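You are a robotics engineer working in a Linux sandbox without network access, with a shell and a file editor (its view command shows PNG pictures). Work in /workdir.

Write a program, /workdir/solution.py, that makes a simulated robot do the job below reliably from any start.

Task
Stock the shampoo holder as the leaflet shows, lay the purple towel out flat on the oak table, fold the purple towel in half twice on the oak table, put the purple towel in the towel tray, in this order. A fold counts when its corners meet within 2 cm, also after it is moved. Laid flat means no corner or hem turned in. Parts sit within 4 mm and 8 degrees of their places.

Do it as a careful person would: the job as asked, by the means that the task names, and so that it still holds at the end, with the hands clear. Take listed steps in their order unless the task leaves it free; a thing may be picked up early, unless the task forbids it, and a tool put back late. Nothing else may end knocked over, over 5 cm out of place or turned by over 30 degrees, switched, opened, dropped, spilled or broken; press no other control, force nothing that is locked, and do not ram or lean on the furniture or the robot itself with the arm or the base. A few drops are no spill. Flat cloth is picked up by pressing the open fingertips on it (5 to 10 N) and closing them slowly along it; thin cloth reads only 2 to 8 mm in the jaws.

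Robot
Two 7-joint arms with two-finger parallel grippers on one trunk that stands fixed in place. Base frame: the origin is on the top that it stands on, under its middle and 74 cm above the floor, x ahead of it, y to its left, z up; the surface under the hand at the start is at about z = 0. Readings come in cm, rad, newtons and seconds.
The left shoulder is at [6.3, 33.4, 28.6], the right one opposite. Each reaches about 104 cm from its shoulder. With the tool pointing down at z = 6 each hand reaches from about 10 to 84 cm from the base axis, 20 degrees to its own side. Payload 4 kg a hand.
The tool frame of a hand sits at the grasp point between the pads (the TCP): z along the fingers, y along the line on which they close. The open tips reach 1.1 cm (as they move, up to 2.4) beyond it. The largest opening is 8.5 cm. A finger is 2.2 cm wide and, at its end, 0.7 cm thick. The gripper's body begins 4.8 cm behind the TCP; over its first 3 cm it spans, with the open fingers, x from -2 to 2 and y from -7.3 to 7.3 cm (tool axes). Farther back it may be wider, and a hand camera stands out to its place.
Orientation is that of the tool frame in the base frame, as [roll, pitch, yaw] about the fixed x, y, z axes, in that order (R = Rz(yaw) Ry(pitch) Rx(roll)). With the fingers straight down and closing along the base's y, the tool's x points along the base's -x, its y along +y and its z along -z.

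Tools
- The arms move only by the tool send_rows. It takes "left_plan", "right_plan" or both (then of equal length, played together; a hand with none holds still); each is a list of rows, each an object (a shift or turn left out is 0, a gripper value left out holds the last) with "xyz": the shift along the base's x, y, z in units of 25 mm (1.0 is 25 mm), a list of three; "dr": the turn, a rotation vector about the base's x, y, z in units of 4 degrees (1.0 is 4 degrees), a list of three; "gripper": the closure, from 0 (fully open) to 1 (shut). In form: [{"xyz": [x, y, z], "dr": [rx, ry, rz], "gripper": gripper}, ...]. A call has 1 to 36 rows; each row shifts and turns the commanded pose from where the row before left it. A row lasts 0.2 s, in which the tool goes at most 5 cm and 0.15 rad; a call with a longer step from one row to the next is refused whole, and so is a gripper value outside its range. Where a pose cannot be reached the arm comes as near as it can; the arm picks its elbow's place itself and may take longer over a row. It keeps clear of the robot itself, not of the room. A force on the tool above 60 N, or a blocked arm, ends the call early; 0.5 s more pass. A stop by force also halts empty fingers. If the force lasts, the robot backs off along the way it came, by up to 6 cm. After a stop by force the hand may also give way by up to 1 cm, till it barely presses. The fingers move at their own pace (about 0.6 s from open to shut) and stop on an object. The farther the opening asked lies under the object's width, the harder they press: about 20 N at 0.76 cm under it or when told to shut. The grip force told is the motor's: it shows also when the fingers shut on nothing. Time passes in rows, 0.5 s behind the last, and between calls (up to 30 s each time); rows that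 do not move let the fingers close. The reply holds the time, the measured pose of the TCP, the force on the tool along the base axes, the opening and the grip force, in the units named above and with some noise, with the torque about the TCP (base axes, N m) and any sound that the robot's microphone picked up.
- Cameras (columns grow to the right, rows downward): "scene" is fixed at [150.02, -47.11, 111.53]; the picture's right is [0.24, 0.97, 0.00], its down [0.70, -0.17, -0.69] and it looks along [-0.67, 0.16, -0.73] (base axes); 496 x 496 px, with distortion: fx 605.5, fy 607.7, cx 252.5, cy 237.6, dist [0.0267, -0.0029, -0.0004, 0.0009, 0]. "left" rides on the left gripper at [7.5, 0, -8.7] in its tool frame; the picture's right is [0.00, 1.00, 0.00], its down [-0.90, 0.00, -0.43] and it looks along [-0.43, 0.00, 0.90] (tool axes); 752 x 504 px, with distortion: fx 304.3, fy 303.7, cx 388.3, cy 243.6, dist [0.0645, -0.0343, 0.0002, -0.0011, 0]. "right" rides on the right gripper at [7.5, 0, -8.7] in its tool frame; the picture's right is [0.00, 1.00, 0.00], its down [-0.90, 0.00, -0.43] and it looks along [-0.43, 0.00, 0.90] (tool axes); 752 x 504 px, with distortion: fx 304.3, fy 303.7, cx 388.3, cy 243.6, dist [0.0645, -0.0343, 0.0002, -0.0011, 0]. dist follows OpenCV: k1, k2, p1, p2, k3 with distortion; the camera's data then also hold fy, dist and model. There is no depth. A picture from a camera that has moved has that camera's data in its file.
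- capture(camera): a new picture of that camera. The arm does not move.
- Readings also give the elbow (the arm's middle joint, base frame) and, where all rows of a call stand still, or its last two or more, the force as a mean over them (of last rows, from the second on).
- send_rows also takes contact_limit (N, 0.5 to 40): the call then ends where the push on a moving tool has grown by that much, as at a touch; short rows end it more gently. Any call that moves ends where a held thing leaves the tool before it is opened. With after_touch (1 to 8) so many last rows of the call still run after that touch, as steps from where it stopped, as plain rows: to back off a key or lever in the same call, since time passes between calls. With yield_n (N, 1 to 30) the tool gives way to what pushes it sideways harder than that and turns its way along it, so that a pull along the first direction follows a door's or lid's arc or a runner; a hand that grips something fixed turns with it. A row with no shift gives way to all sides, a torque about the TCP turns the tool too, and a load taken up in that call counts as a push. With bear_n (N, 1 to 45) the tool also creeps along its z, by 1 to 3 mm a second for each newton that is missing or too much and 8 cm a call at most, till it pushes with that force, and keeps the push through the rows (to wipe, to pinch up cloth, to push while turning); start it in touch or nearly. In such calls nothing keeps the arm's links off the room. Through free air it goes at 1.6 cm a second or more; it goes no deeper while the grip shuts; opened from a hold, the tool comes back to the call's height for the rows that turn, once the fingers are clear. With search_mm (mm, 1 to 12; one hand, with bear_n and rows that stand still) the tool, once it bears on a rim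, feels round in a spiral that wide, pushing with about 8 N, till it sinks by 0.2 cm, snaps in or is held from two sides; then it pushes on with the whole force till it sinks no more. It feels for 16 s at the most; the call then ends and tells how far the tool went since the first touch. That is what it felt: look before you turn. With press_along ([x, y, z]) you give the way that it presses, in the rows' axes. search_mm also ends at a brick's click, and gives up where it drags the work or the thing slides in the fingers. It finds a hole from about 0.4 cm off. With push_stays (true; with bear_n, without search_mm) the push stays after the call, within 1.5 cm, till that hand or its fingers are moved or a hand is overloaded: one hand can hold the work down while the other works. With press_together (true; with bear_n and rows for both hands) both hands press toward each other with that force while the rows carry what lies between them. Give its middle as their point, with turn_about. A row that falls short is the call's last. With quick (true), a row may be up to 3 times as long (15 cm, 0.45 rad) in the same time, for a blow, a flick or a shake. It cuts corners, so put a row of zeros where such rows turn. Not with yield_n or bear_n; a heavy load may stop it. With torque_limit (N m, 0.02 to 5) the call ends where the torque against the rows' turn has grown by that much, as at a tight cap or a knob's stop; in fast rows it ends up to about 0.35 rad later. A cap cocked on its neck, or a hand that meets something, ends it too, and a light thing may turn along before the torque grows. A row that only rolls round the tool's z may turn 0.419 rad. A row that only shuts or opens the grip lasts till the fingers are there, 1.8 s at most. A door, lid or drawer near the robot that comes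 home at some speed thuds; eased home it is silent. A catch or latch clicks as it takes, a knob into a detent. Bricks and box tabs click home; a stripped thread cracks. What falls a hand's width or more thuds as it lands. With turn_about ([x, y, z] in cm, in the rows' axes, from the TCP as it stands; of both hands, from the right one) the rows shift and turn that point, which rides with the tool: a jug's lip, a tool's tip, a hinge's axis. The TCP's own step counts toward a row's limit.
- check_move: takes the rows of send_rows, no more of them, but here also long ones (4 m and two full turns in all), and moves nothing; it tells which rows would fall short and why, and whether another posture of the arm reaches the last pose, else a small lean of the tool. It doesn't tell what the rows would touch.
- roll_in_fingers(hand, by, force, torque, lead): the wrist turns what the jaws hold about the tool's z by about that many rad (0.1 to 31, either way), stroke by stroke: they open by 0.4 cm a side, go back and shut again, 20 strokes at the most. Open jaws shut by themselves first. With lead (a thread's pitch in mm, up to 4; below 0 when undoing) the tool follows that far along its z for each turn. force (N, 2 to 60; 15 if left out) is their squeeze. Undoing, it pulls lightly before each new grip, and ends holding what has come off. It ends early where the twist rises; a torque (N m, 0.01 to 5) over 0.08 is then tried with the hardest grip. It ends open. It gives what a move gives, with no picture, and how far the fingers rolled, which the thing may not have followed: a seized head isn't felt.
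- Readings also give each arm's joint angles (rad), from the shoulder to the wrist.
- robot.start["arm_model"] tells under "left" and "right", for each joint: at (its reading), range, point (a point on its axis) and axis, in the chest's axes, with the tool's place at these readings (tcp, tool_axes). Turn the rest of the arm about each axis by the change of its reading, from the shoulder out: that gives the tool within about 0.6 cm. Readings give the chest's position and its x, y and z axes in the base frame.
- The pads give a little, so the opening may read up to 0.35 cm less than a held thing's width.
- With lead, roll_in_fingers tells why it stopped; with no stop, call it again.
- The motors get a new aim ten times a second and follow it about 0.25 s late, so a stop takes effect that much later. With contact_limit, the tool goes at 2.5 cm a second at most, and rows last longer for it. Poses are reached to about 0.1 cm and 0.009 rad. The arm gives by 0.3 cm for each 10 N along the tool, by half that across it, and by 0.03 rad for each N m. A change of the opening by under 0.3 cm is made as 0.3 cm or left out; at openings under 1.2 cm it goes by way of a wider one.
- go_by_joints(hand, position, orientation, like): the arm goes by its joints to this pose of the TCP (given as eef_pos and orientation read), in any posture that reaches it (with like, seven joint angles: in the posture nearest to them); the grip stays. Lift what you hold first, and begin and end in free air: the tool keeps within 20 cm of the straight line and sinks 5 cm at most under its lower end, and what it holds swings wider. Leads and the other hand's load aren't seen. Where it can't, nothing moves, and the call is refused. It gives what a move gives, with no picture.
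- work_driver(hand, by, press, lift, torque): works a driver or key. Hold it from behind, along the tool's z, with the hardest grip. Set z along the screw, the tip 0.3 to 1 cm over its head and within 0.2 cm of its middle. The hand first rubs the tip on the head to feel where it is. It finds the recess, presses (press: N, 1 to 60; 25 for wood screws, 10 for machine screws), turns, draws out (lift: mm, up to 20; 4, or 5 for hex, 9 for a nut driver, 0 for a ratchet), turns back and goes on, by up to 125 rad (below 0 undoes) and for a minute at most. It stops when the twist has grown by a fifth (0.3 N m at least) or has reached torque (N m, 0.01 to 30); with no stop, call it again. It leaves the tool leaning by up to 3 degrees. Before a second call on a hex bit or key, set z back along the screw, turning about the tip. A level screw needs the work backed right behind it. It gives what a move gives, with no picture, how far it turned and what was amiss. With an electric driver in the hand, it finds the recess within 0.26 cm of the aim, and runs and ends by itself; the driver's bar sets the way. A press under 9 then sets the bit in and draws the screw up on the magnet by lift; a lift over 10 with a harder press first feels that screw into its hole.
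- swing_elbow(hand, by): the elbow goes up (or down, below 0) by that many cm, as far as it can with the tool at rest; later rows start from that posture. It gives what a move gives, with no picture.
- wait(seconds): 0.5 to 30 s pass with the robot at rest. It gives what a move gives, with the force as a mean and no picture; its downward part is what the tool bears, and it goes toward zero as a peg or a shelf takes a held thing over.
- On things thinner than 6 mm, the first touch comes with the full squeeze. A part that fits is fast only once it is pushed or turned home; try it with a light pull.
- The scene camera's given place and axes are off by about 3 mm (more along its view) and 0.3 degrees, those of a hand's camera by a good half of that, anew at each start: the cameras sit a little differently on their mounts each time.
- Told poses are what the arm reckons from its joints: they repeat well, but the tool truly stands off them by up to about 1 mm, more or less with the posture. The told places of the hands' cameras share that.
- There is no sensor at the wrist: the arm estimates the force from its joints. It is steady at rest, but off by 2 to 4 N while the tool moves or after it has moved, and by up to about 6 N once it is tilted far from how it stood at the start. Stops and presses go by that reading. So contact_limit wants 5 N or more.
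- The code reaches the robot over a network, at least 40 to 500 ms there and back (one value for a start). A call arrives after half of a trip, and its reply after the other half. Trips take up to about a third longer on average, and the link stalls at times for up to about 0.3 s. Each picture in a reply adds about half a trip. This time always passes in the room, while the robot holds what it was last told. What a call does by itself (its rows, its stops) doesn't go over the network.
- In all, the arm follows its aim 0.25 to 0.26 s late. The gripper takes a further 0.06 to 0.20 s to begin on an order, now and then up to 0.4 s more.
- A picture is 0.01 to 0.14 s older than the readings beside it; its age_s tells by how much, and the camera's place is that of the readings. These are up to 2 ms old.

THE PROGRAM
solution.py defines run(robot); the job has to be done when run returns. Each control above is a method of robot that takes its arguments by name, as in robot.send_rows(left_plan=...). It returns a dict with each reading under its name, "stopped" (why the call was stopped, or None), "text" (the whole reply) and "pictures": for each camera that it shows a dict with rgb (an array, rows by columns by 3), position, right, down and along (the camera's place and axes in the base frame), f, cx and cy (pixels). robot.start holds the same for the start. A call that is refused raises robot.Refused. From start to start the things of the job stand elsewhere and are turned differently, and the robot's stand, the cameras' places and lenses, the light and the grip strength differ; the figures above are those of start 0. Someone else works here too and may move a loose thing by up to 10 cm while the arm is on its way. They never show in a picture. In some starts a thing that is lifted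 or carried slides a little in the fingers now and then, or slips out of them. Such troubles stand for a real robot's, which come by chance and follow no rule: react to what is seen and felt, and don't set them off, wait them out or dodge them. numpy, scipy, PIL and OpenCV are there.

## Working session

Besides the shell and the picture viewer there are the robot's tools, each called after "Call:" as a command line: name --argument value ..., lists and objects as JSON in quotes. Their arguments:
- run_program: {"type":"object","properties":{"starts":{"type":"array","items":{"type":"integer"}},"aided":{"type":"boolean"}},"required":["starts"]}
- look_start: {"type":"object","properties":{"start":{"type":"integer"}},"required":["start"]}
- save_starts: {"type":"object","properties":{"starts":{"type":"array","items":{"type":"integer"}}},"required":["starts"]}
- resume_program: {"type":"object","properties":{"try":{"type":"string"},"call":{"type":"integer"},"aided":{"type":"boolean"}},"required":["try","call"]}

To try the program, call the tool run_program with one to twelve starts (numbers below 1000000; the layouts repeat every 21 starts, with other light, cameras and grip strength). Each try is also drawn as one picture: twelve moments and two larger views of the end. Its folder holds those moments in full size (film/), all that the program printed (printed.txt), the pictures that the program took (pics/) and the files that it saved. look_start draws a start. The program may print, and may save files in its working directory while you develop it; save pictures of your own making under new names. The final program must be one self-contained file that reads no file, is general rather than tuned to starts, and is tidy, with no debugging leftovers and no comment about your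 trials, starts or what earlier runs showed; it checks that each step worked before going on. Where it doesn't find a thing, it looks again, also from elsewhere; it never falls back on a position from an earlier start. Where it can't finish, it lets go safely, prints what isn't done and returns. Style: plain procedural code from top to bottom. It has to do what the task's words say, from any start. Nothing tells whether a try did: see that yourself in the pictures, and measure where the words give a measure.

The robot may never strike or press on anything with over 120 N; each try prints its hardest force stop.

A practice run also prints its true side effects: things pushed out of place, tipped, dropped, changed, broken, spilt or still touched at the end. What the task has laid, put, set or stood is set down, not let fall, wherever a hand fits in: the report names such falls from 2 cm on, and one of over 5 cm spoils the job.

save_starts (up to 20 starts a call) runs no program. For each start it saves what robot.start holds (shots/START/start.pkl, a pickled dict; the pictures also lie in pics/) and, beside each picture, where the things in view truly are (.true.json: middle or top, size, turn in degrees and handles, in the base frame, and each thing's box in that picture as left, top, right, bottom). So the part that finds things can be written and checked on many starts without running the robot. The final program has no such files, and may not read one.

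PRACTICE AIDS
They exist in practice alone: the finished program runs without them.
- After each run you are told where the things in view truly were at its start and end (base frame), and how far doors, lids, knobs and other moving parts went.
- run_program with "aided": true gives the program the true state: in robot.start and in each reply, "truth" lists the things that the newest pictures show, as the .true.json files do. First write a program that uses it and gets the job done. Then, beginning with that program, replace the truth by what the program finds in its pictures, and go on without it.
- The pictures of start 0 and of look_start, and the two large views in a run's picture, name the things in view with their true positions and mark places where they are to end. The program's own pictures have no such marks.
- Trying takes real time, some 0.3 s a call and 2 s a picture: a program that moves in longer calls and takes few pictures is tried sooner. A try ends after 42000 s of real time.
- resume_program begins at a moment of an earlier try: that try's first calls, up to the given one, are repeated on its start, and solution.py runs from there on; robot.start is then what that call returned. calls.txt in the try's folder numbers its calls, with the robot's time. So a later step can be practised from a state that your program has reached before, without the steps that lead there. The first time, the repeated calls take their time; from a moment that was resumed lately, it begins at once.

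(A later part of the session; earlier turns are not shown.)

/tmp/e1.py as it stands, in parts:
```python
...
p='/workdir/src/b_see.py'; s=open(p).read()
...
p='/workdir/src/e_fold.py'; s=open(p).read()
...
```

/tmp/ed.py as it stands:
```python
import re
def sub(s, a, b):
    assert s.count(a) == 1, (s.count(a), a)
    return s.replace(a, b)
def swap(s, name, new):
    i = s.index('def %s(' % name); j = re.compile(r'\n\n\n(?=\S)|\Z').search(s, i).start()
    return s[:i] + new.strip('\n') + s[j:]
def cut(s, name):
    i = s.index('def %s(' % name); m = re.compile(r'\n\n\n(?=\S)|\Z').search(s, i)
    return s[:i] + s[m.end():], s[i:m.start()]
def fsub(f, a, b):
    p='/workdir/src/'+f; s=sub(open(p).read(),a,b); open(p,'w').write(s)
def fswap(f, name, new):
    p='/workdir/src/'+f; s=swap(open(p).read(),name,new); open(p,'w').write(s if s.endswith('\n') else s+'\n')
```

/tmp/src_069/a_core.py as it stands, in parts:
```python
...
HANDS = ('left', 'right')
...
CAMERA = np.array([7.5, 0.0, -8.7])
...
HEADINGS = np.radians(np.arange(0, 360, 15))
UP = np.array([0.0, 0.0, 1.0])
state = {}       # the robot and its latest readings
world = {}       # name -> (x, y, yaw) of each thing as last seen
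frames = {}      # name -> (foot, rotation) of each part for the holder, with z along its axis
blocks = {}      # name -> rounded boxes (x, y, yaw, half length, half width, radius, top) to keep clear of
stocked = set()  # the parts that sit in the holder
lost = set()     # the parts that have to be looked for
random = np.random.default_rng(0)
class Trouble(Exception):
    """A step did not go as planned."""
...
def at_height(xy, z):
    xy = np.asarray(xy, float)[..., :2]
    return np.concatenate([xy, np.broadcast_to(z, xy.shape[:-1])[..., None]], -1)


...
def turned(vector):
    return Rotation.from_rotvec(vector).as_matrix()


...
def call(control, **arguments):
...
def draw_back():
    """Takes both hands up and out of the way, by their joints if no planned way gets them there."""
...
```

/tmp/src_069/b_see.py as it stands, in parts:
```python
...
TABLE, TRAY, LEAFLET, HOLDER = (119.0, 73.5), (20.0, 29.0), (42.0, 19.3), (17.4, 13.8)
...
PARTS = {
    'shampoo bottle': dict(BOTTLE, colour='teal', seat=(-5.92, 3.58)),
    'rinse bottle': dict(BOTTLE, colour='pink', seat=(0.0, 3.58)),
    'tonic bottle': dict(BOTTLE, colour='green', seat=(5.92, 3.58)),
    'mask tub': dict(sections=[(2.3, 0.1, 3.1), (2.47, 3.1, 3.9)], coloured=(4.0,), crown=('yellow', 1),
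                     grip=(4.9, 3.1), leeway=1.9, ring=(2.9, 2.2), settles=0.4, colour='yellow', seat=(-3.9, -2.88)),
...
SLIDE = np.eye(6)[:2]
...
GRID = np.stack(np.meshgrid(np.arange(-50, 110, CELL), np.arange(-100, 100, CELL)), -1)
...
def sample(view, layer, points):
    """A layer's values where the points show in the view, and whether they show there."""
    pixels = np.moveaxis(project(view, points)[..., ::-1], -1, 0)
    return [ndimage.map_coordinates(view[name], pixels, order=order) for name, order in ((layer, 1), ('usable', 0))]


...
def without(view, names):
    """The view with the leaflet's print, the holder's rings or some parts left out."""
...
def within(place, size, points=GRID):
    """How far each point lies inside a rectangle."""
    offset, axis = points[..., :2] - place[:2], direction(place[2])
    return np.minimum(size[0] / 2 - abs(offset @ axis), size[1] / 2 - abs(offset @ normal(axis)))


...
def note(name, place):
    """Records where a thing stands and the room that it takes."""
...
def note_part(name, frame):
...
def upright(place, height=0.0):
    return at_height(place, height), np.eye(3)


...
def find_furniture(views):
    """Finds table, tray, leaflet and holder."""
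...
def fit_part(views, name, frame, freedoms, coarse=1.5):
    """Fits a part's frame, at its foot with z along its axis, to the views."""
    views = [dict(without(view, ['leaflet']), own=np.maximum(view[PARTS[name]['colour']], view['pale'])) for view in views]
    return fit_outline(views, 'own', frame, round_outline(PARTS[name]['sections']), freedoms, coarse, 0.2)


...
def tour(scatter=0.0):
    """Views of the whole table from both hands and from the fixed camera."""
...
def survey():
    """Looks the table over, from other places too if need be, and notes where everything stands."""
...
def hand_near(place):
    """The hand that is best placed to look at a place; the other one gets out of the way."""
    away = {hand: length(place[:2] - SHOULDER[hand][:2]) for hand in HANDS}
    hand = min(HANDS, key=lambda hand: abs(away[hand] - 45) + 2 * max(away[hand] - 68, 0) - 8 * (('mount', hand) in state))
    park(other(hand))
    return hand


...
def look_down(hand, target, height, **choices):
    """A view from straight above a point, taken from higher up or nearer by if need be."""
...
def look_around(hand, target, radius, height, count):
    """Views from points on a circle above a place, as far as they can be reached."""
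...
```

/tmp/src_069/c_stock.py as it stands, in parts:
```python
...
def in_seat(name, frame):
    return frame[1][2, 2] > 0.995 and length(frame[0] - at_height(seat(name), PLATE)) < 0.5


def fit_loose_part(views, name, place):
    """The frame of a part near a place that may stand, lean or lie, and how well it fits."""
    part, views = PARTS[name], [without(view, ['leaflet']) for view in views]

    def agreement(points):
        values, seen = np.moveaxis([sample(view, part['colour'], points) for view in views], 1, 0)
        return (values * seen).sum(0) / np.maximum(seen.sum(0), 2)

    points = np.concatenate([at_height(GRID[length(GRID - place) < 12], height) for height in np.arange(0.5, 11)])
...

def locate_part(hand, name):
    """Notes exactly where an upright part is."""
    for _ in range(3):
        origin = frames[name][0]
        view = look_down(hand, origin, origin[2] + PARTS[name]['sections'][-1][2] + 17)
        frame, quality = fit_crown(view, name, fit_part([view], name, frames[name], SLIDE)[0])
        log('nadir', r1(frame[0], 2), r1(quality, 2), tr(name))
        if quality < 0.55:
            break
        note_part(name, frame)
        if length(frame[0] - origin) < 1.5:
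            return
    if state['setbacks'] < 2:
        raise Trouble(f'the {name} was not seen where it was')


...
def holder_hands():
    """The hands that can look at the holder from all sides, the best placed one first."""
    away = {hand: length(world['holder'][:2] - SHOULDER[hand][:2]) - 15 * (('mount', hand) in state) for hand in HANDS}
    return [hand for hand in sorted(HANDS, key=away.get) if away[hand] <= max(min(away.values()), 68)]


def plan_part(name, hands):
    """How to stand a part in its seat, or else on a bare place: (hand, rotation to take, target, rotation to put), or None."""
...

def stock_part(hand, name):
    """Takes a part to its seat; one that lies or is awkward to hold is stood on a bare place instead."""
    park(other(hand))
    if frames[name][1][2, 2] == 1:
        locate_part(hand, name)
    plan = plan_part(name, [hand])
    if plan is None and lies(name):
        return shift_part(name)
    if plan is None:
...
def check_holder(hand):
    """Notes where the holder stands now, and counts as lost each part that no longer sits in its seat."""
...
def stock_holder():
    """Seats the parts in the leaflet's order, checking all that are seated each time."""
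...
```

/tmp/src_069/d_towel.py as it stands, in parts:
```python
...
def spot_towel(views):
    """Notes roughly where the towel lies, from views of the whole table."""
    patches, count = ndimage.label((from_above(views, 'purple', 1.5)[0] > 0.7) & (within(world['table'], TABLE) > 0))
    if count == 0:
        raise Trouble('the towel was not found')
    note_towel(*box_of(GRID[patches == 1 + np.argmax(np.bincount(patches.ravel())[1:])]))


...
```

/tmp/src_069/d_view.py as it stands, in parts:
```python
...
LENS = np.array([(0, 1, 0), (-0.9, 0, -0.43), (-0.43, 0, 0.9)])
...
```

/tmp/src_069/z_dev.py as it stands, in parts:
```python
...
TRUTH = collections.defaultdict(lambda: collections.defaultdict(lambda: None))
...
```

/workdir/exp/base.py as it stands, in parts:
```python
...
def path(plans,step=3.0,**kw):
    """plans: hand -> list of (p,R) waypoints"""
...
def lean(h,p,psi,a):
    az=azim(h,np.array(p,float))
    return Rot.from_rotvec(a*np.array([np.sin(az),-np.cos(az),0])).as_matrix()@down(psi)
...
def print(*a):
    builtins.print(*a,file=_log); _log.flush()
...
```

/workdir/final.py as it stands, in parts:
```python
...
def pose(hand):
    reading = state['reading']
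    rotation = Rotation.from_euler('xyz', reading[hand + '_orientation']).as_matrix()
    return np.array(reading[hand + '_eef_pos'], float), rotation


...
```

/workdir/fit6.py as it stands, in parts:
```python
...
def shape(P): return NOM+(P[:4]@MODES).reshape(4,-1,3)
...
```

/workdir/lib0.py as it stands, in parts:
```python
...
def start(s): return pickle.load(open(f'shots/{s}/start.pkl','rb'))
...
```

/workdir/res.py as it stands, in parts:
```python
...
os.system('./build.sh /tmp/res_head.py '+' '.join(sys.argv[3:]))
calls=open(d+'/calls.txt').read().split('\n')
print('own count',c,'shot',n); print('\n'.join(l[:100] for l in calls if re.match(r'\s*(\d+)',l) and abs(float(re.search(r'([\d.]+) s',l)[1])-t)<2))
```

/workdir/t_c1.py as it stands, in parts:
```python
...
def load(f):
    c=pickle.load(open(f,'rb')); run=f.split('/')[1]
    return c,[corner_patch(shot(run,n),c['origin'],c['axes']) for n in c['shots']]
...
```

View /workdir/v/m.png

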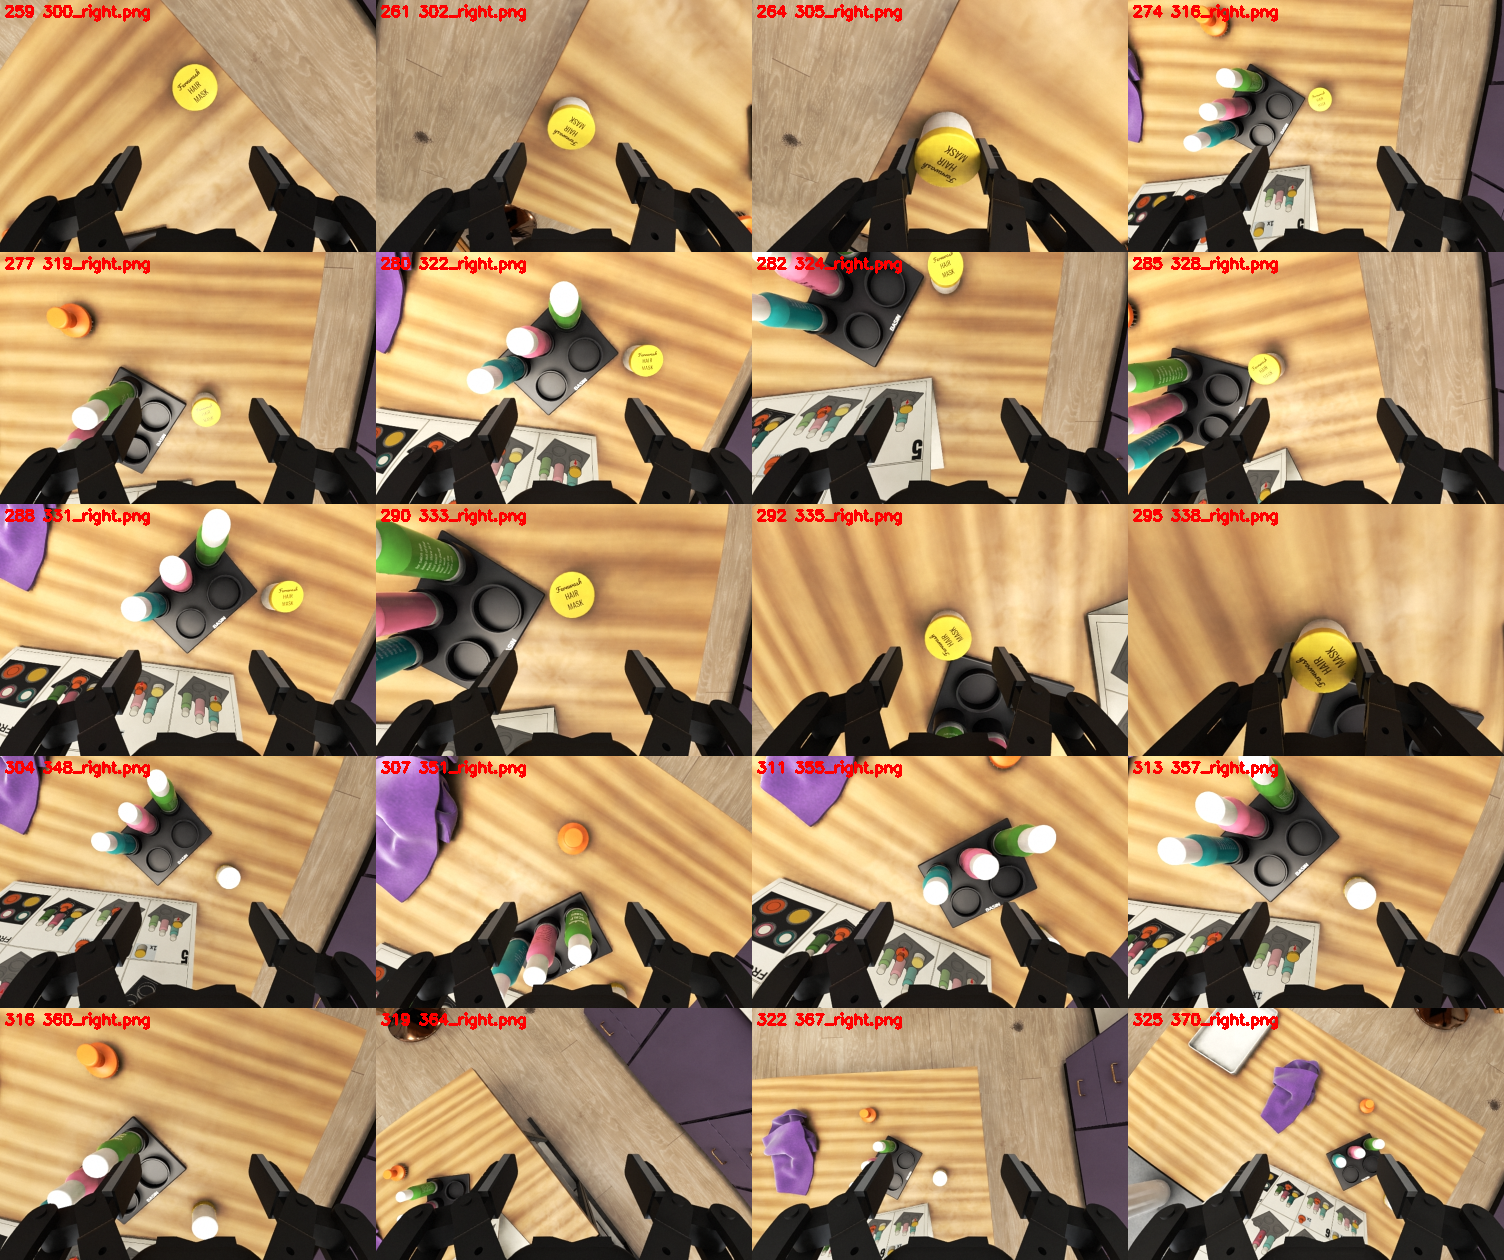

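```bash
cd /workdir && grep -n "spot_part\|fit_loose_part\|coloured" src/*.py | cut -c1-170; python3 - <<'E'
import re
s=open('/workdir/src/c_stock.py').read()
i=s.index('def fit_loose_part'); j=s.index('def locate_part')
print(s[i:j])
i=s.index('def stock_part'); print(s[i:])
E
ls exp | tr '\n' ' '
```

```text
src/b_see.py:12:BOTTLE = dict(sections=[(1.85, 0.2, 8.1), (1.37, 8.1, 11.2)], coloured=(2.5, 5.0, 8.0), crown=('pale', 1),
src/b_see.py:18:    'mask tub': dict(sections=[(2.3, 0.1, 3.1), (2.47, 3.1, 3.9)], coloured=(4.0,), crown=('yellow', 1),
src/b_see.py:20:    'scalp brush': dict(sections=[(2.55, 0.74, 1.34), (1.45, 1.34, 4.44)], coloured=(2.0, 4.0), crown=('orange', 0),
src/b_see.py:328:def spot_part(views, name):
src/b_see.py:332:    points = np.array([at_height(GRID[on_table], height) for height in part['coloured']])
src/b_see.py:363:                place, score = spot_part(views, name)
src/c_stock.py:66:def fit_loose_part(views, name, place):
src/c_stock.py:79:        start = centre - np.mean(part['coloured']) * rotation[:, 2], rotation
src/c_stock.py:85:        colour = agreement(origin + np.outer(part['coloured'], rotation[:, 2])).mean()
src/c_stock.py:103:        place, score = spot_part(views, name)
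src/c_stock.py:105:            frame, score = fit_loose_part(look_around(hand_near(place), place, 11, 28, 4), name, place)
def fit_loose_part(views, name, place):
    """The frame of a part near a place that may stand, lean or lie, and how well it fits."""
    part, views = PARTS[name], [without(view, ['leaflet']) for view in views]

    def agreement(points):
        values, seen = np.moveaxis([sample(view, part['colour'], points) for view in views], 1, 0)
        return (values * seen).sum(0) / np.maximum(seen.sum(0), 2)

    points = np.concatenate([at_height(GRID[length(GRID - place) < 12], height) for height in np.arange(0.5, 11)])
    votes = agreement(points)
    centre, fits = points[votes >= 0.85 * votes.max()].mean(0), []
    for azimuth, lean in [(0, 0)] + [(azimuth, lean) for lean in (0.5, 1.1, 1.6, 2.2, 2.9) for azimuth in HEADINGS[::2]]:
        rotation = turned(azimuth * UP) @ turned((0, lean, 0))
        start = centre - np.mean(part['coloured']) * rotation[:, 2], rotation
        freedoms = np.vstack([np.eye(6)[:3], np.c_[np.zeros((2, 3)), rotation.T[:2]]])
        (origin, rotation), quality = fit_part(views, name, start, freedoms, 2.0)
        lowest = min(origin[2] + end * rotation[2, 2] - radius * length(rotation[:2, 2])
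                     for radius, *ends in part['sections'] for end in ends)
        afloat = max(-lowest, lowest - (3.0 if within(world['holder'], HOLDER, origin) > -4 else 0.8), 0)
        colour = agreement(origin + np.outer(part['coloured'], rotation[:, 2])).mean()
        fits.append((quality + 0.5 * colour - 0.2 * afloat + 0.15 * (rotation[2, 2] > 0.99), origin, rotation))
    score, origin, rotation = max(fits, key=lambda fit: fit[0])
    log('search', name, r1(score, 2), r1(centre), r1(origin, 2), r1(rotation[:, 2], 2), 'centre', r1(origin + rotation[:, 2] * part['sections'][-1][2] / 2), tr(name))
    if rotation[2, 2] < 0.99:
        return (origin, rotation), score
    gaps = {thing: length(origin[:2] - seat(thing)) for thing in PARTS}
    rings = [PARTS[thing]['ring'][1] for thing in PARTS if gaps[thing] < 6]
    levels = [0.0] if within(world['holder'], HOLDER, origin) < -1 else rings
    levels = [PLATE] if gaps[name] < 0.7 else levels + [PLATE] * (min(gaps.values()) < 1.2 or not levels)
    height = min(levels, key=lambda level: abs(level - origin[2]))
    return fit_part(views, name, upright(origin, height), SLIDE, 0.6)[0], score


def search_part(name):
    """Finds a part that has been moved or has fallen: first near to where it was, then on the whole table."""
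    for wide in (False, True, True):
        views = tour(0.15) if wide else [look_down(hand_near(frames[name][0]), frames[name][0], 36)]
        place, score = spot_part(views, name)
        if score > 0.12:
            frame, score = fit_loose_part(look_around(hand_near(place), place, 11, 28, 4), name, place)
            if score > 0.7:
                note_part(name, frame)
                (stocked.add if in_seat(name, frame) else stocked.discard)(name)
                lost.discard(name)
                return
    raise Trouble(f'the {name} was not found')



def stock_part(hand, name):
    """Takes a part to its seat; one that lies or is awkward to hold is stood on a bare place instead."""
    park(other(hand))
    if frames[name][1][2, 2] == 1:
        locate_part(hand, name)
    plan = plan_part(name, [hand])
    if plan is None and lies(name):
        return shift_part(name)
    if plan is None:
        raise Trouble(f'there is no room to take the {name}')
    _, take, target, put = plan
    held, view = pick_part(hand, name, frame_to_grip(name), take)
    now = bring_part(hand, name, held, view, target, put)

    def sunk():
        return (pose(hand)[0] + pose(hand)[1] @ now[0])[2] < (PLATE + PARTS[name]['ring'][1]) / 2

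    log('down', r1(pose(hand)[0] + pose(hand)[1] @ now[0], 2), r1(force(hand)), rel(hand, name))
    if target[2] > 0 and not sunk():
        call('send_rows', **{hand + '_plan': [{}] * 3}, bear_n=8, search_mm=7, press_along=[0, 0, -1])
        log('SEARCH', r1(pose(hand)[0] + pose(hand)[1] @ now[0], 2), r1(force(hand)), rel(hand, name))
        if not sunk():
            move({hand: [(pose(hand)[0] + 3 * UP, pose(hand)[1])]}, 1.0)
            target = max(free_spots(name, target), key=lambda spot: grip_room(hand, name, upright(spot), put, 1.6))
            bring_part(hand, name, held, view, target, put)
    release_part(hand, name)
    if lies(name):
        lost.add(name)
    note_part(name, upright(target, target[2]))
    log('left', tr(name), true_seat(name))
    if target[2] > 0:
        stocked.add(name)
        state['setbacks'] = 0


def let_go_of_part(name):
    """After a mishap: sets down what a hand may still hold, and counts the part as lost."""
    for hand in [hand for hand in HANDS if opening(hand) < OPEN - 0.5]:
        position, rotation = pose(hand)
        if holds(hand, name):
            with suppress(Trouble):
                spot = at_height(free_spots(name, position)[0], 14.0)
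                travel(hand, (spot, rotation), load=np.array([(0, 0, 2, drop, 3.0) for drop in (0, 4)]), ignore=[name], step=2.5)
            move({hand: [(at_height(pose(hand)[0], 2.0), pose(hand)[1])]}, 0.5, contact_limit=6)
        frames[name] = upright(pose(hand)[0])
        if pose(hand)[0][2] < 24:
            release_part(hand, name)
    blocks.pop(name, None)
    lost.add(name)


def check_holder(hand):
    """Notes where the holder stands now, and counts as lost each part that no longer sits in its seat."""
    park(other(hand))
    if ('mount', hand) not in state:
        calibrate(hand)
    view = locate_holder(hand)
    for name in stocked:
        frame, quality = fit_crown(view, name, frames[name])
        log('check', name, r1(length(frame[0] - frames[name][0]), 2), r1(quality, 2))
        if quality < 0.35 or not in_seat(name, frame):
            lost.add(name)


def stock_holder():
    """Seats the parts in the leaflet's order, checking all that are seated each time."""
    for _ in range(30):
        name = None
        try:
            searched = set(lost)
            for part in searched:
                search_part(part)
            missing = [part for part in PARTS if part not in stocked]
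            plan = plan_part(missing[0], HANDS) if missing else None
            hand = plan[0] if plan else holder_hands()[0]
            check_holder(hand if hand in holder_hands() else holder_hands()[0])
            lost.difference_update(searched)
            if not lost and not missing:
                return
            if not lost:
                name = missing[0]
                stock_part(hand, name)
        except Trouble:
            log('TROUBLE', sys.exc_info()[1], name and tr(name))
            state['setbacks'] += 1
            if name:
                let_go_of_part(name)
            draw_back()
    raise Trouble('a part would not go into its seat')

base.py e1.py e10.py e11.py e2.py e3.py e4.py e5.py e6.py e7.py e8.py e9.py h1.py h2.py h3.py h4.py k0.py k1.py k10.py k11.py k12.py k13.py k14.py k2.py k3.py k4.py k5.py k6.py k7.py k8.py k9.py m1.py n1.py p1.py q0.py q1.py r1.py r2.py r3.py r4.py r5.py r6.py r7.py r8.py s1.py s2.py s3.py t1.py u1.py u2.py u3.py u4.py 
```

```bash
cd /workdir && python3 - <<'E'
import sys,os; sys.path.insert(0,'/tmp')
from ed import *
fsub('b_see.py',"""# A part settles upright from the given lean. Seats are in the holder's frame, which has its label at -y.
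""","""# A part settles upright from the given lean. Seats are in the holder's frame, which has its label at -y.
# A part is known by its colour at the coloured heights, or by its underside where overturning hides that colour.
""")
fsub('b_see.py',"""coloured=(4.0,), crown=('yellow', 1),
                     grip=(4.9, 3.1), leeway=1.9, ring=(2.9, 2.2), settles=0.4, colour='yellow', seat=(-3.9, -2.88)),""",
"""coloured=(4.0,), crown=('yellow', 1),
                     grip=(4.9, 3.1), leeway=1.9, ring=(2.9, 2.2), settles=0.4, colour='yellow', seat=(-3.9, -2.88),
                     underside=[('pale', (1.2, 2.8))]),""")
fswap('b_see.py','spot_part','''
def marks(name):
    return [(PARTS[name]['colour'], PARTS[name]['coloured'])] + PARTS[name].get('underside', [])


def lookalikes(name, layer):
    """What else shows in the layer that a part is looked for in."""
    return ['leaflet'] + [part for part in PARTS if layer == 'pale' and part != name]


def spot_part(views, name, mark):
    """The place on the table over which the views agree best on a part's mark, and that agreement."""
    layer, heights = mark
    views, score = [without(view, lookalikes(name, layer)) for view in views], np.zeros(GRID.shape[:2])
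    margins = [within(world['table'], TABLE), -within(world['tray'], TRAY), -within(world['leaflet'], LEAFLET)]
    possible = np.min(margins, 0) > 2 if layer == 'pale' else margins[0] > -2
    points = np.array([at_height(GRID[possible], height) for height in heights])
    values, seen = np.moveaxis([sample(view, layer, points) for view in views], 1, 0)
    score[possible] = (values * seen).sum((0, 1)) / (seen.sum((0, 1)) + 0.5 * len(points))
    score = ndimage.uniform_filter(score, 5)
    return GRID[np.unravel_index(score.argmax(), score.shape)], score.max()
''')
fsub('b_see.py',"place, score = spot_part(views, name)","place, score = spot_part(views, name, marks(name)[0])")
fsub('c_stock.py',"def fit_loose_part(views, name, place):","def fit_loose_part(views, name, mark, place):")
fsub('c_stock.py',"""    part, views = PARTS[name], [without(view, ['leaflet']) for view in views]

    def agreement(points):
        values, seen = np.moveaxis([sample(view, part['colour'], points)""","""    layer, heights = mark
    part, views = PARTS[name], [without(view, lookalikes(name, layer)) for view in views]

    def agreement(points):
        values, seen = np.moveaxis([sample(view, layer, points)""")
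fsub('c_stock.py',"np.mean(part['coloured'])","np.mean(heights)")
fsub('c_stock.py',"np.outer(part['coloured'],","np.outer(heights,")
fswap('c_stock.py','search_part','''
def choose_way_over(name):
    """A part on its head can be turned over any way round; this notes it as leaning a way that leaves room for the hand."""
    for azimuth in random.permutation(HEADINGS):
        note_part(name, (frames[name][0], turned(azimuth * UP) @ turned((0, np.pi - 0.01, 0))))
        if plan_part(name, HANDS):
            return


def search_part(name):
    """Finds a part that has been moved or has fallen: first near to where it was, then on the whole table."""
    for mark, wide in itertools.product(marks(name), (False, True, True)):
        views = tour(0.15) if wide else [look_down(hand_near(frames[name][0]), frames[name][0], 36)]
        place, score = spot_part(views, name, mark)
        log('spot', name, mark[0], wide, r1(place), r1(score, 2))
        if score > 0.12:
            frame, score = fit_loose_part(look_around(hand_near(place), place, 11, 28, 4), name, mark, place)
            if score > 0.7:
                note_part(name, frame)
                (stocked.add if in_seat(name, frame) else stocked.discard)(name)
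                lost.discard(name)
                if frame[1][2, 2] < -0.98:
                    choose_way_over(name)
                return
    raise Trouble(f'the {name} was not found')
''')
E
diff <(sed -n '/^def spot_part/,/^def tour/p' /tmp/src_069/b_see.py) <(sed -n '/^def spot_part/,/^def tour/p' src/b_see.py); python3 strip.py
cat > /tmp/off265.py <<'E'
import sys,glob,os,json,time
os.makedirs('/tmp/off',exist_ok=True); os.chdir('/tmp/off'); os.system('rm -f *')
src=''.join(open('/workdir/src/'+f).read() for f in sorted(os.listdir('/workdir/src')) if f.endswith('.py'))
exec(src)
def log(*a): builtins.print(*a)
D='/workdir/runs/069_start265/'
fs=sorted(glob.glob(D+'pics/*.png'),key=lambda f:int(os.path.basename(f).split('_')[0]))[3:]
F=dict(zip([int(l.split()[0]) for l in open(D+'calls.txt') if 'capture' in l],fs))
def V(c):
    f=F[c]; p=json.load(open(f[:-3]+'json')); p['rgb']=cv2.imread(f)[...,::-1]; cam=f.split('_')[-1][:-4]
    if cam!='scene':
        R=Rotation.from_matrix(np.linalg.solve(LENS,np.array([p[k] for k in('right','down','along')])).T)
        state['reading']={cam+'_eef_pos':p['position']-R.apply(CAMERA),cam+'_orientation':R.as_euler('xyz'),cam+'_width':8.5}
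    return _digest(cam,p)
C=sorted(F)
views=[V(c) for c in C[:11]]; find_furniture(views); spot_towel(views); state['setbacks']=2
for n in PARTS:
    pl,sc=spot_part(views,n,marks(n)[0]); note_part(n,upright(pl)); print(n,pl,sc)
stocked.update(list(PARTS)[:3]); note('holder',(51.8,-18.1,np.radians(-31)))
n='mask tub'; blocks.pop(n)
for m in marks(n):
    print(m,'near',spot_part([V(304)],n,m))
    i=C.index(319); print(m,'wide',spot_part([V(c) for c in C[i:i+11]],n,m))
pl=spot_part([V(304)],n,m)[0]
t=time.time(); fr,sc=fit_loose_part([V(c) for c in (304,313,316,322)],n,m,pl); print(time.time()-t)
note_part(n,fr); choose_way_over(n); print(time.time()-t, frames[n][1][:,2]); print(plan_part(n,HANDS))
print([bool(note_part(n,(fr[0],turned(a*UP)@turned((0,np.pi-.01,0)))) or plan_part(n,HANDS)) for a in HEADINGS], time.time()-t)
E
python3 /tmp/off265.py
```

```text
1,7c1,9
< def spot_part(views, name):
<     """The place on the table over which the views agree best on a part's colour, and that agreement."""
<     part, views = PARTS[name], [without(view, ['leaflet']) for view in views]
<     on_table, score = within(world['table'], TABLE) > -2, np.zeros(GRID.shape[:2])
<     points = np.array([at_height(GRID[on_table], height) for height in part['coloured']])
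<     values, seen = np.moveaxis([sample(view, part['colour'], points) for view in views], 1, 0)
<     score[on_table] = (values * seen).sum((0, 1)) / (seen.sum((0, 1)) + 0.5 * len(points))
---
> def spot_part(views, name, mark):
>     """The place on the table over which the views agree best on a part's mark, and that agreement."""
>     layer, heights = mark
>     views, score = [without(view, lookalikes(name, layer)) for view in views], np.zeros(GRID.shape[:2])
>     margins = [within(world['table'], TABLE), -within(world['tray'], TRAY), -within(world['leaflet'], LEAFLET)]
>     possible = np.min(margins, 0) > 2 if layer == 'pale' else margins[0] > -2
>     points = np.array([at_height(GRID[possible], height) for height in heights])
>     values, seen = np.moveaxis([sample(view, layer, points) for view in views], 1, 0)
>     score[possible] = (values * seen).sum((0, 1)) / (seen.sum((0, 1)) + 0.5 * len(points))
unused top ['run']
polygon_outline unused {'eye'}
2158 lines; longest 132 3
tray score 0.9
scores [0.8, 0.91]
shampoo bottle [ 74.5 -21.5] 0.7250487017631531
rinse bottle [ 64.5 -34. ] 0.6958217358589172
tonic bottle [58. -1.] 0.5174608087539673
mask tub [ 67. -46.] 0.8536297965049744
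scalp brush [ 71. -11.] 0.877239820957184
('yellow', (4.0,)) near (array([ 60.5, -19. ]), np.float64(0.10683245500549673))
('yellow', (4.0,)) wide (array([ 60.5, -17.5]), np.float64(0.25375402666628355))
('pale', (1.2, 2.8)) near (array([ 47. , -35.5]), np.float64(0.6666666865348816))
('pale', (1.2, 2.8)) wide (array([ 46.5, -34.5]), np.float64(0.8575499415397644))
search mask tub 1.31 [47.6, -33.4, 4.5] [47.61, -33.75, 4.76] [-0.17, -0.27, -0.95] centre [47.3, -34.3, 2.9] [None]
3.789569854736328
plan mask tub right 8.2 [46.0, -36.0, 0.0] [0.0, 0.72, -0.7] [-0.18, -0.66, -0.73]
3.9100735187530518 [-2.22040904e-18 -9.99983333e-03 -9.99950000e-01]
plan mask tub right 9.9 [46.0, -36.0, 0.0] [0.0, 0.81, -0.58] [0.4, 0.4, -0.83]
('right', array([[ 1.24900090e-16,  1.00000000e+00,  1.11022302e-16],
       [ 5.81683089e-01, -2.08166817e-16,  8.13415505e-01],
       [ 8.13415505e-01,  0.00000000e+00, -5.81683089e-01]]), array([ 46., -36.,   0.]), array([[-0.58360041, -0.70710678,  0.39926252],
       [-0.58360041,  0.70710678,  0.39926252],
       [-0.56464247,  0.        , -0.82533561]]))
plan mask tub right 8.6 [46.0, -36.0, 0.0] [-0.72, 0.0, -0.7] [-0.18, -0.66, -0.73]
plan mask tub right 8.7 [46.0, -36.0, 0.0] [-0.33, -0.09, -0.94] [-0.24, 0.9, -0.36]
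plan mask tub right 6.4 [46.0, -36.0, 0.0] [-0.3, -0.17, -0.94] [-0.24, 0.9, -0.36]
plan mask tub right 8.4 [46.0, -36.0, 0.0] [-0.43, -0.43, -0.8] [0.0, 0.78, -0.62]
plan mask tub right 8.8 [46.0, -36.0, 0.0] [-0.24, -0.42, -0.88] [-0.22, 0.84, -0.5]
plan mask tub right 10.3 [46.0, -36.0, 0.0] [-0.16, -0.58, -0.8] [0.0, 0.78, -0.62]
plan mask tub right 9.6 [46.0, -36.0, 0.0] [-0.0, -0.61, -0.8] [0.0, 0.78, -0.62]
plan mask tub right 8.0 [50.0, -36.0, 0.0] [0.09, -0.33, -0.94] [-0.24, 0.9, -0.36]
plan mask tub right 6.8 [50.0, -36.0, 0.0] [0.17, -0.3, -0.94] [-0.24, 0.9, -0.36]
plan mask tub right -0.1 [50.0, -36.0, 0.0] [0.24, -0.24, -0.94] [-0.24, 0.9, -0.36]
plan mask tub left 1.7 [50.0, -36.0, 0.0] [0.52, -0.3, -0.8] [0.2, -0.76, -0.62]
no plan mask tub
no plan mask tub
no plan mask tub
plan mask tub right 6.1 [50.0, -36.0, 0.0] [0.52, 0.3, -0.8] [-0.2, 0.76, -0.62]
plan mask tub right 8.2 [50.0, -36.0, 0.0] [0.51, 0.51, -0.7] [-0.18, -0.66, -0.73]
plan mask tub right 9.4 [50.0, -36.0, 0.0] [0.3, 0.52, -0.8] [-0.2, 0.76, -0.62]
plan mask tub right 7.4 [50.0, -36.0, 0.0] [0.19, 0.69, -0.7] [-0.18, -0.66, -0.73]
plan mask tub right 9.4 [46.0, -36.0, 0.0] [0.0, 0.81, -0.58] [0.4, 0.4, -0.83]
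plan mask tub right 8.9 [46.0, -36.0, 0.0] [-0.25, 0.92, -0.32] [0.15, 0.26, -0.96]
plan mask tub right 9.3 [46.0, -36.0, 0.0] [-0.3, 0.52, -0.8] [0.0, 0.78, -0.62]
plan mask tub right 9.6 [46.0, -36.0, 0.0] [-0.43, 0.43, -0.8] [-0.2, 0.76, -0.62]
plan mask tub right 8.4 [46.0, -36.0, 0.0] [-0.52, 0.3, -0.8] [-0.2, 0.76, -0.62]
plan mask tub right 6.9 [46.0, -36.0, 0.0] [-0.46, 0.12, -0.88] [-0.22, 0.84, -0.5]
[True, True, True, True, True, True, True, True, True, True, True, False, False, False, True, True, True, True, True, True, True, True, True, True] 6.264864683151245
```

```bash
cd /workdir && python3 - <<'E'
import sys,os; sys.path.insert(0,'/tmp')
from ed import *
fsub('c_stock.py',"""    if rotation[2, 2] < 0.99:
        return (origin, rotation), score
""","""    if rotation[2, 2] < -0.8 and within(world['holder'], HOLDER, origin) < -2:
        on_its_head = at_height(origin, part['sections'][-1][2]), turned((0, np.pi, 0))
        return fit_part(views, name, on_its_head, SLIDE)[0], score
    if rotation[2, 2] < 0.99:
        return (origin, rotation), score
""")
E
sed -i 's/^note_part(n,fr); choose.*/print(fr[0]); sys.exit()/' /tmp/off265.py; python3 /tmp/off265.py | tail -3
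cat > exp/w1.py <<'E'

def run(robot):
    state.update(robot=robot, reading=robot.start, setbacks=2, aided=bool(robot.start.get('truth')))
    call('check_move', left_plan=[{}]); state['aided'] = bool(TRUTH)
    try:
        survey()
        lost.clear()
        frames['mask tub'] = upright(np.array([47.0, -24.0])); blocks.pop('mask tub'); lost.add('mask tub')
        check_holder(holder_hands()[0])
        stocked.update(list(PARTS)[:3]); note('holder', world['holder'])
        stock_holder()
    except Trouble:
        log('STOP', sys.exc_info()[1])
    except Timeout:
        log('TIMEOUT')
    draw_back()
class Timeout(BaseException): pass
_sp = search_part
def search_part(name):
    if state['reading']['clock'] > 1900: raise Timeout()
    return _sp(name)
E
./build.sh exp/w1.py
```

```text
search mask tub 1.31 [47.6, -33.4, 4.5] [47.61, -33.75, 4.76] [-0.17, -0.27, -0.95] centre [47.3, -34.3, 2.9] [None]
3.844374895095825
[ 47.24158698 -34.2301012    3.9       ]
2301 solution.py
```

Call:
resume_program --try "069_start265" --call 303 --aided true

```text
start 265: the program ran to its end; ended at 1912 s after 779 calls; force stops 0; side effects: none; picture: runs/070_start265/film.png
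truly, at the start (base frame, cm): shampoo holder middle [51.8, -18.1, 1.5], turned -31.0 degrees; small shampoo bottle middle [74.7, -21.3, 5.8], turned 55.0 degrees; small rinse bottle middle [65.0, -33.8, 5.8], turned 133.0 degrees; scalp tonic bottle middle [58.0, -1.1, 5.8], turned -32.0 degrees; small mask tub middle [67.5, -46.5, 2.1], turned -95.0 degrees; scalp brush middle [70.4, -10.6, 2.4], turned 153.0 degrees; purple towel middle [61.2, 14.9, 2.1], its own corners [[64.0, 16.3, 0.3], [70.8, 10.0, 1.8], [69.2, 9.5, 4.8], [44.6, 10.6, 0.7]], 30% lying open; oak table top [49.8, 9.0, 0.0], turned 90.0 degrees; towel tray top [68.0, 45.5, 0.5], turned 90.0 degrees; shampoo holder leaflet middle [26.7, -9.9, 13.3], turned 97.0 degrees; towel tray middle [68.0, 45.5, 1.1], turned 90.0 degrees
truly, at the end (base frame, cm): shampoo holder middle [51.8, -18.1, 1.5], turned -32.0 degrees; small shampoo bottle middle [48.7, -11.8, 6.6], turned -170.0 degrees; small rinse bottle middle [53.7, -14.9, 6.6], turned -108.0 degrees; scalp tonic bottle middle [58.9, -18.1, 6.6], turned 123.0 degrees; small mask tub middle [46.8, -18.4, 2.9], turned 105.0 degrees; scalp brush middle [53.6, -22.4, 3.2], turned -132.0 degrees; purple towel middle [61.2, 14.9, 2.1], its own corners [[64.0, 16.3, 0.3], [70.8, 10.0, 1.8], [69.2, 9.5, 4.8], [44.6, 10.6, 0.7]], 30% lying open; oak table top [49.8, 9.0, 0.0], turned 90.0 degrees; towel tray top [68.0, 45.5, 0.5], turned 90.0 degrees
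```

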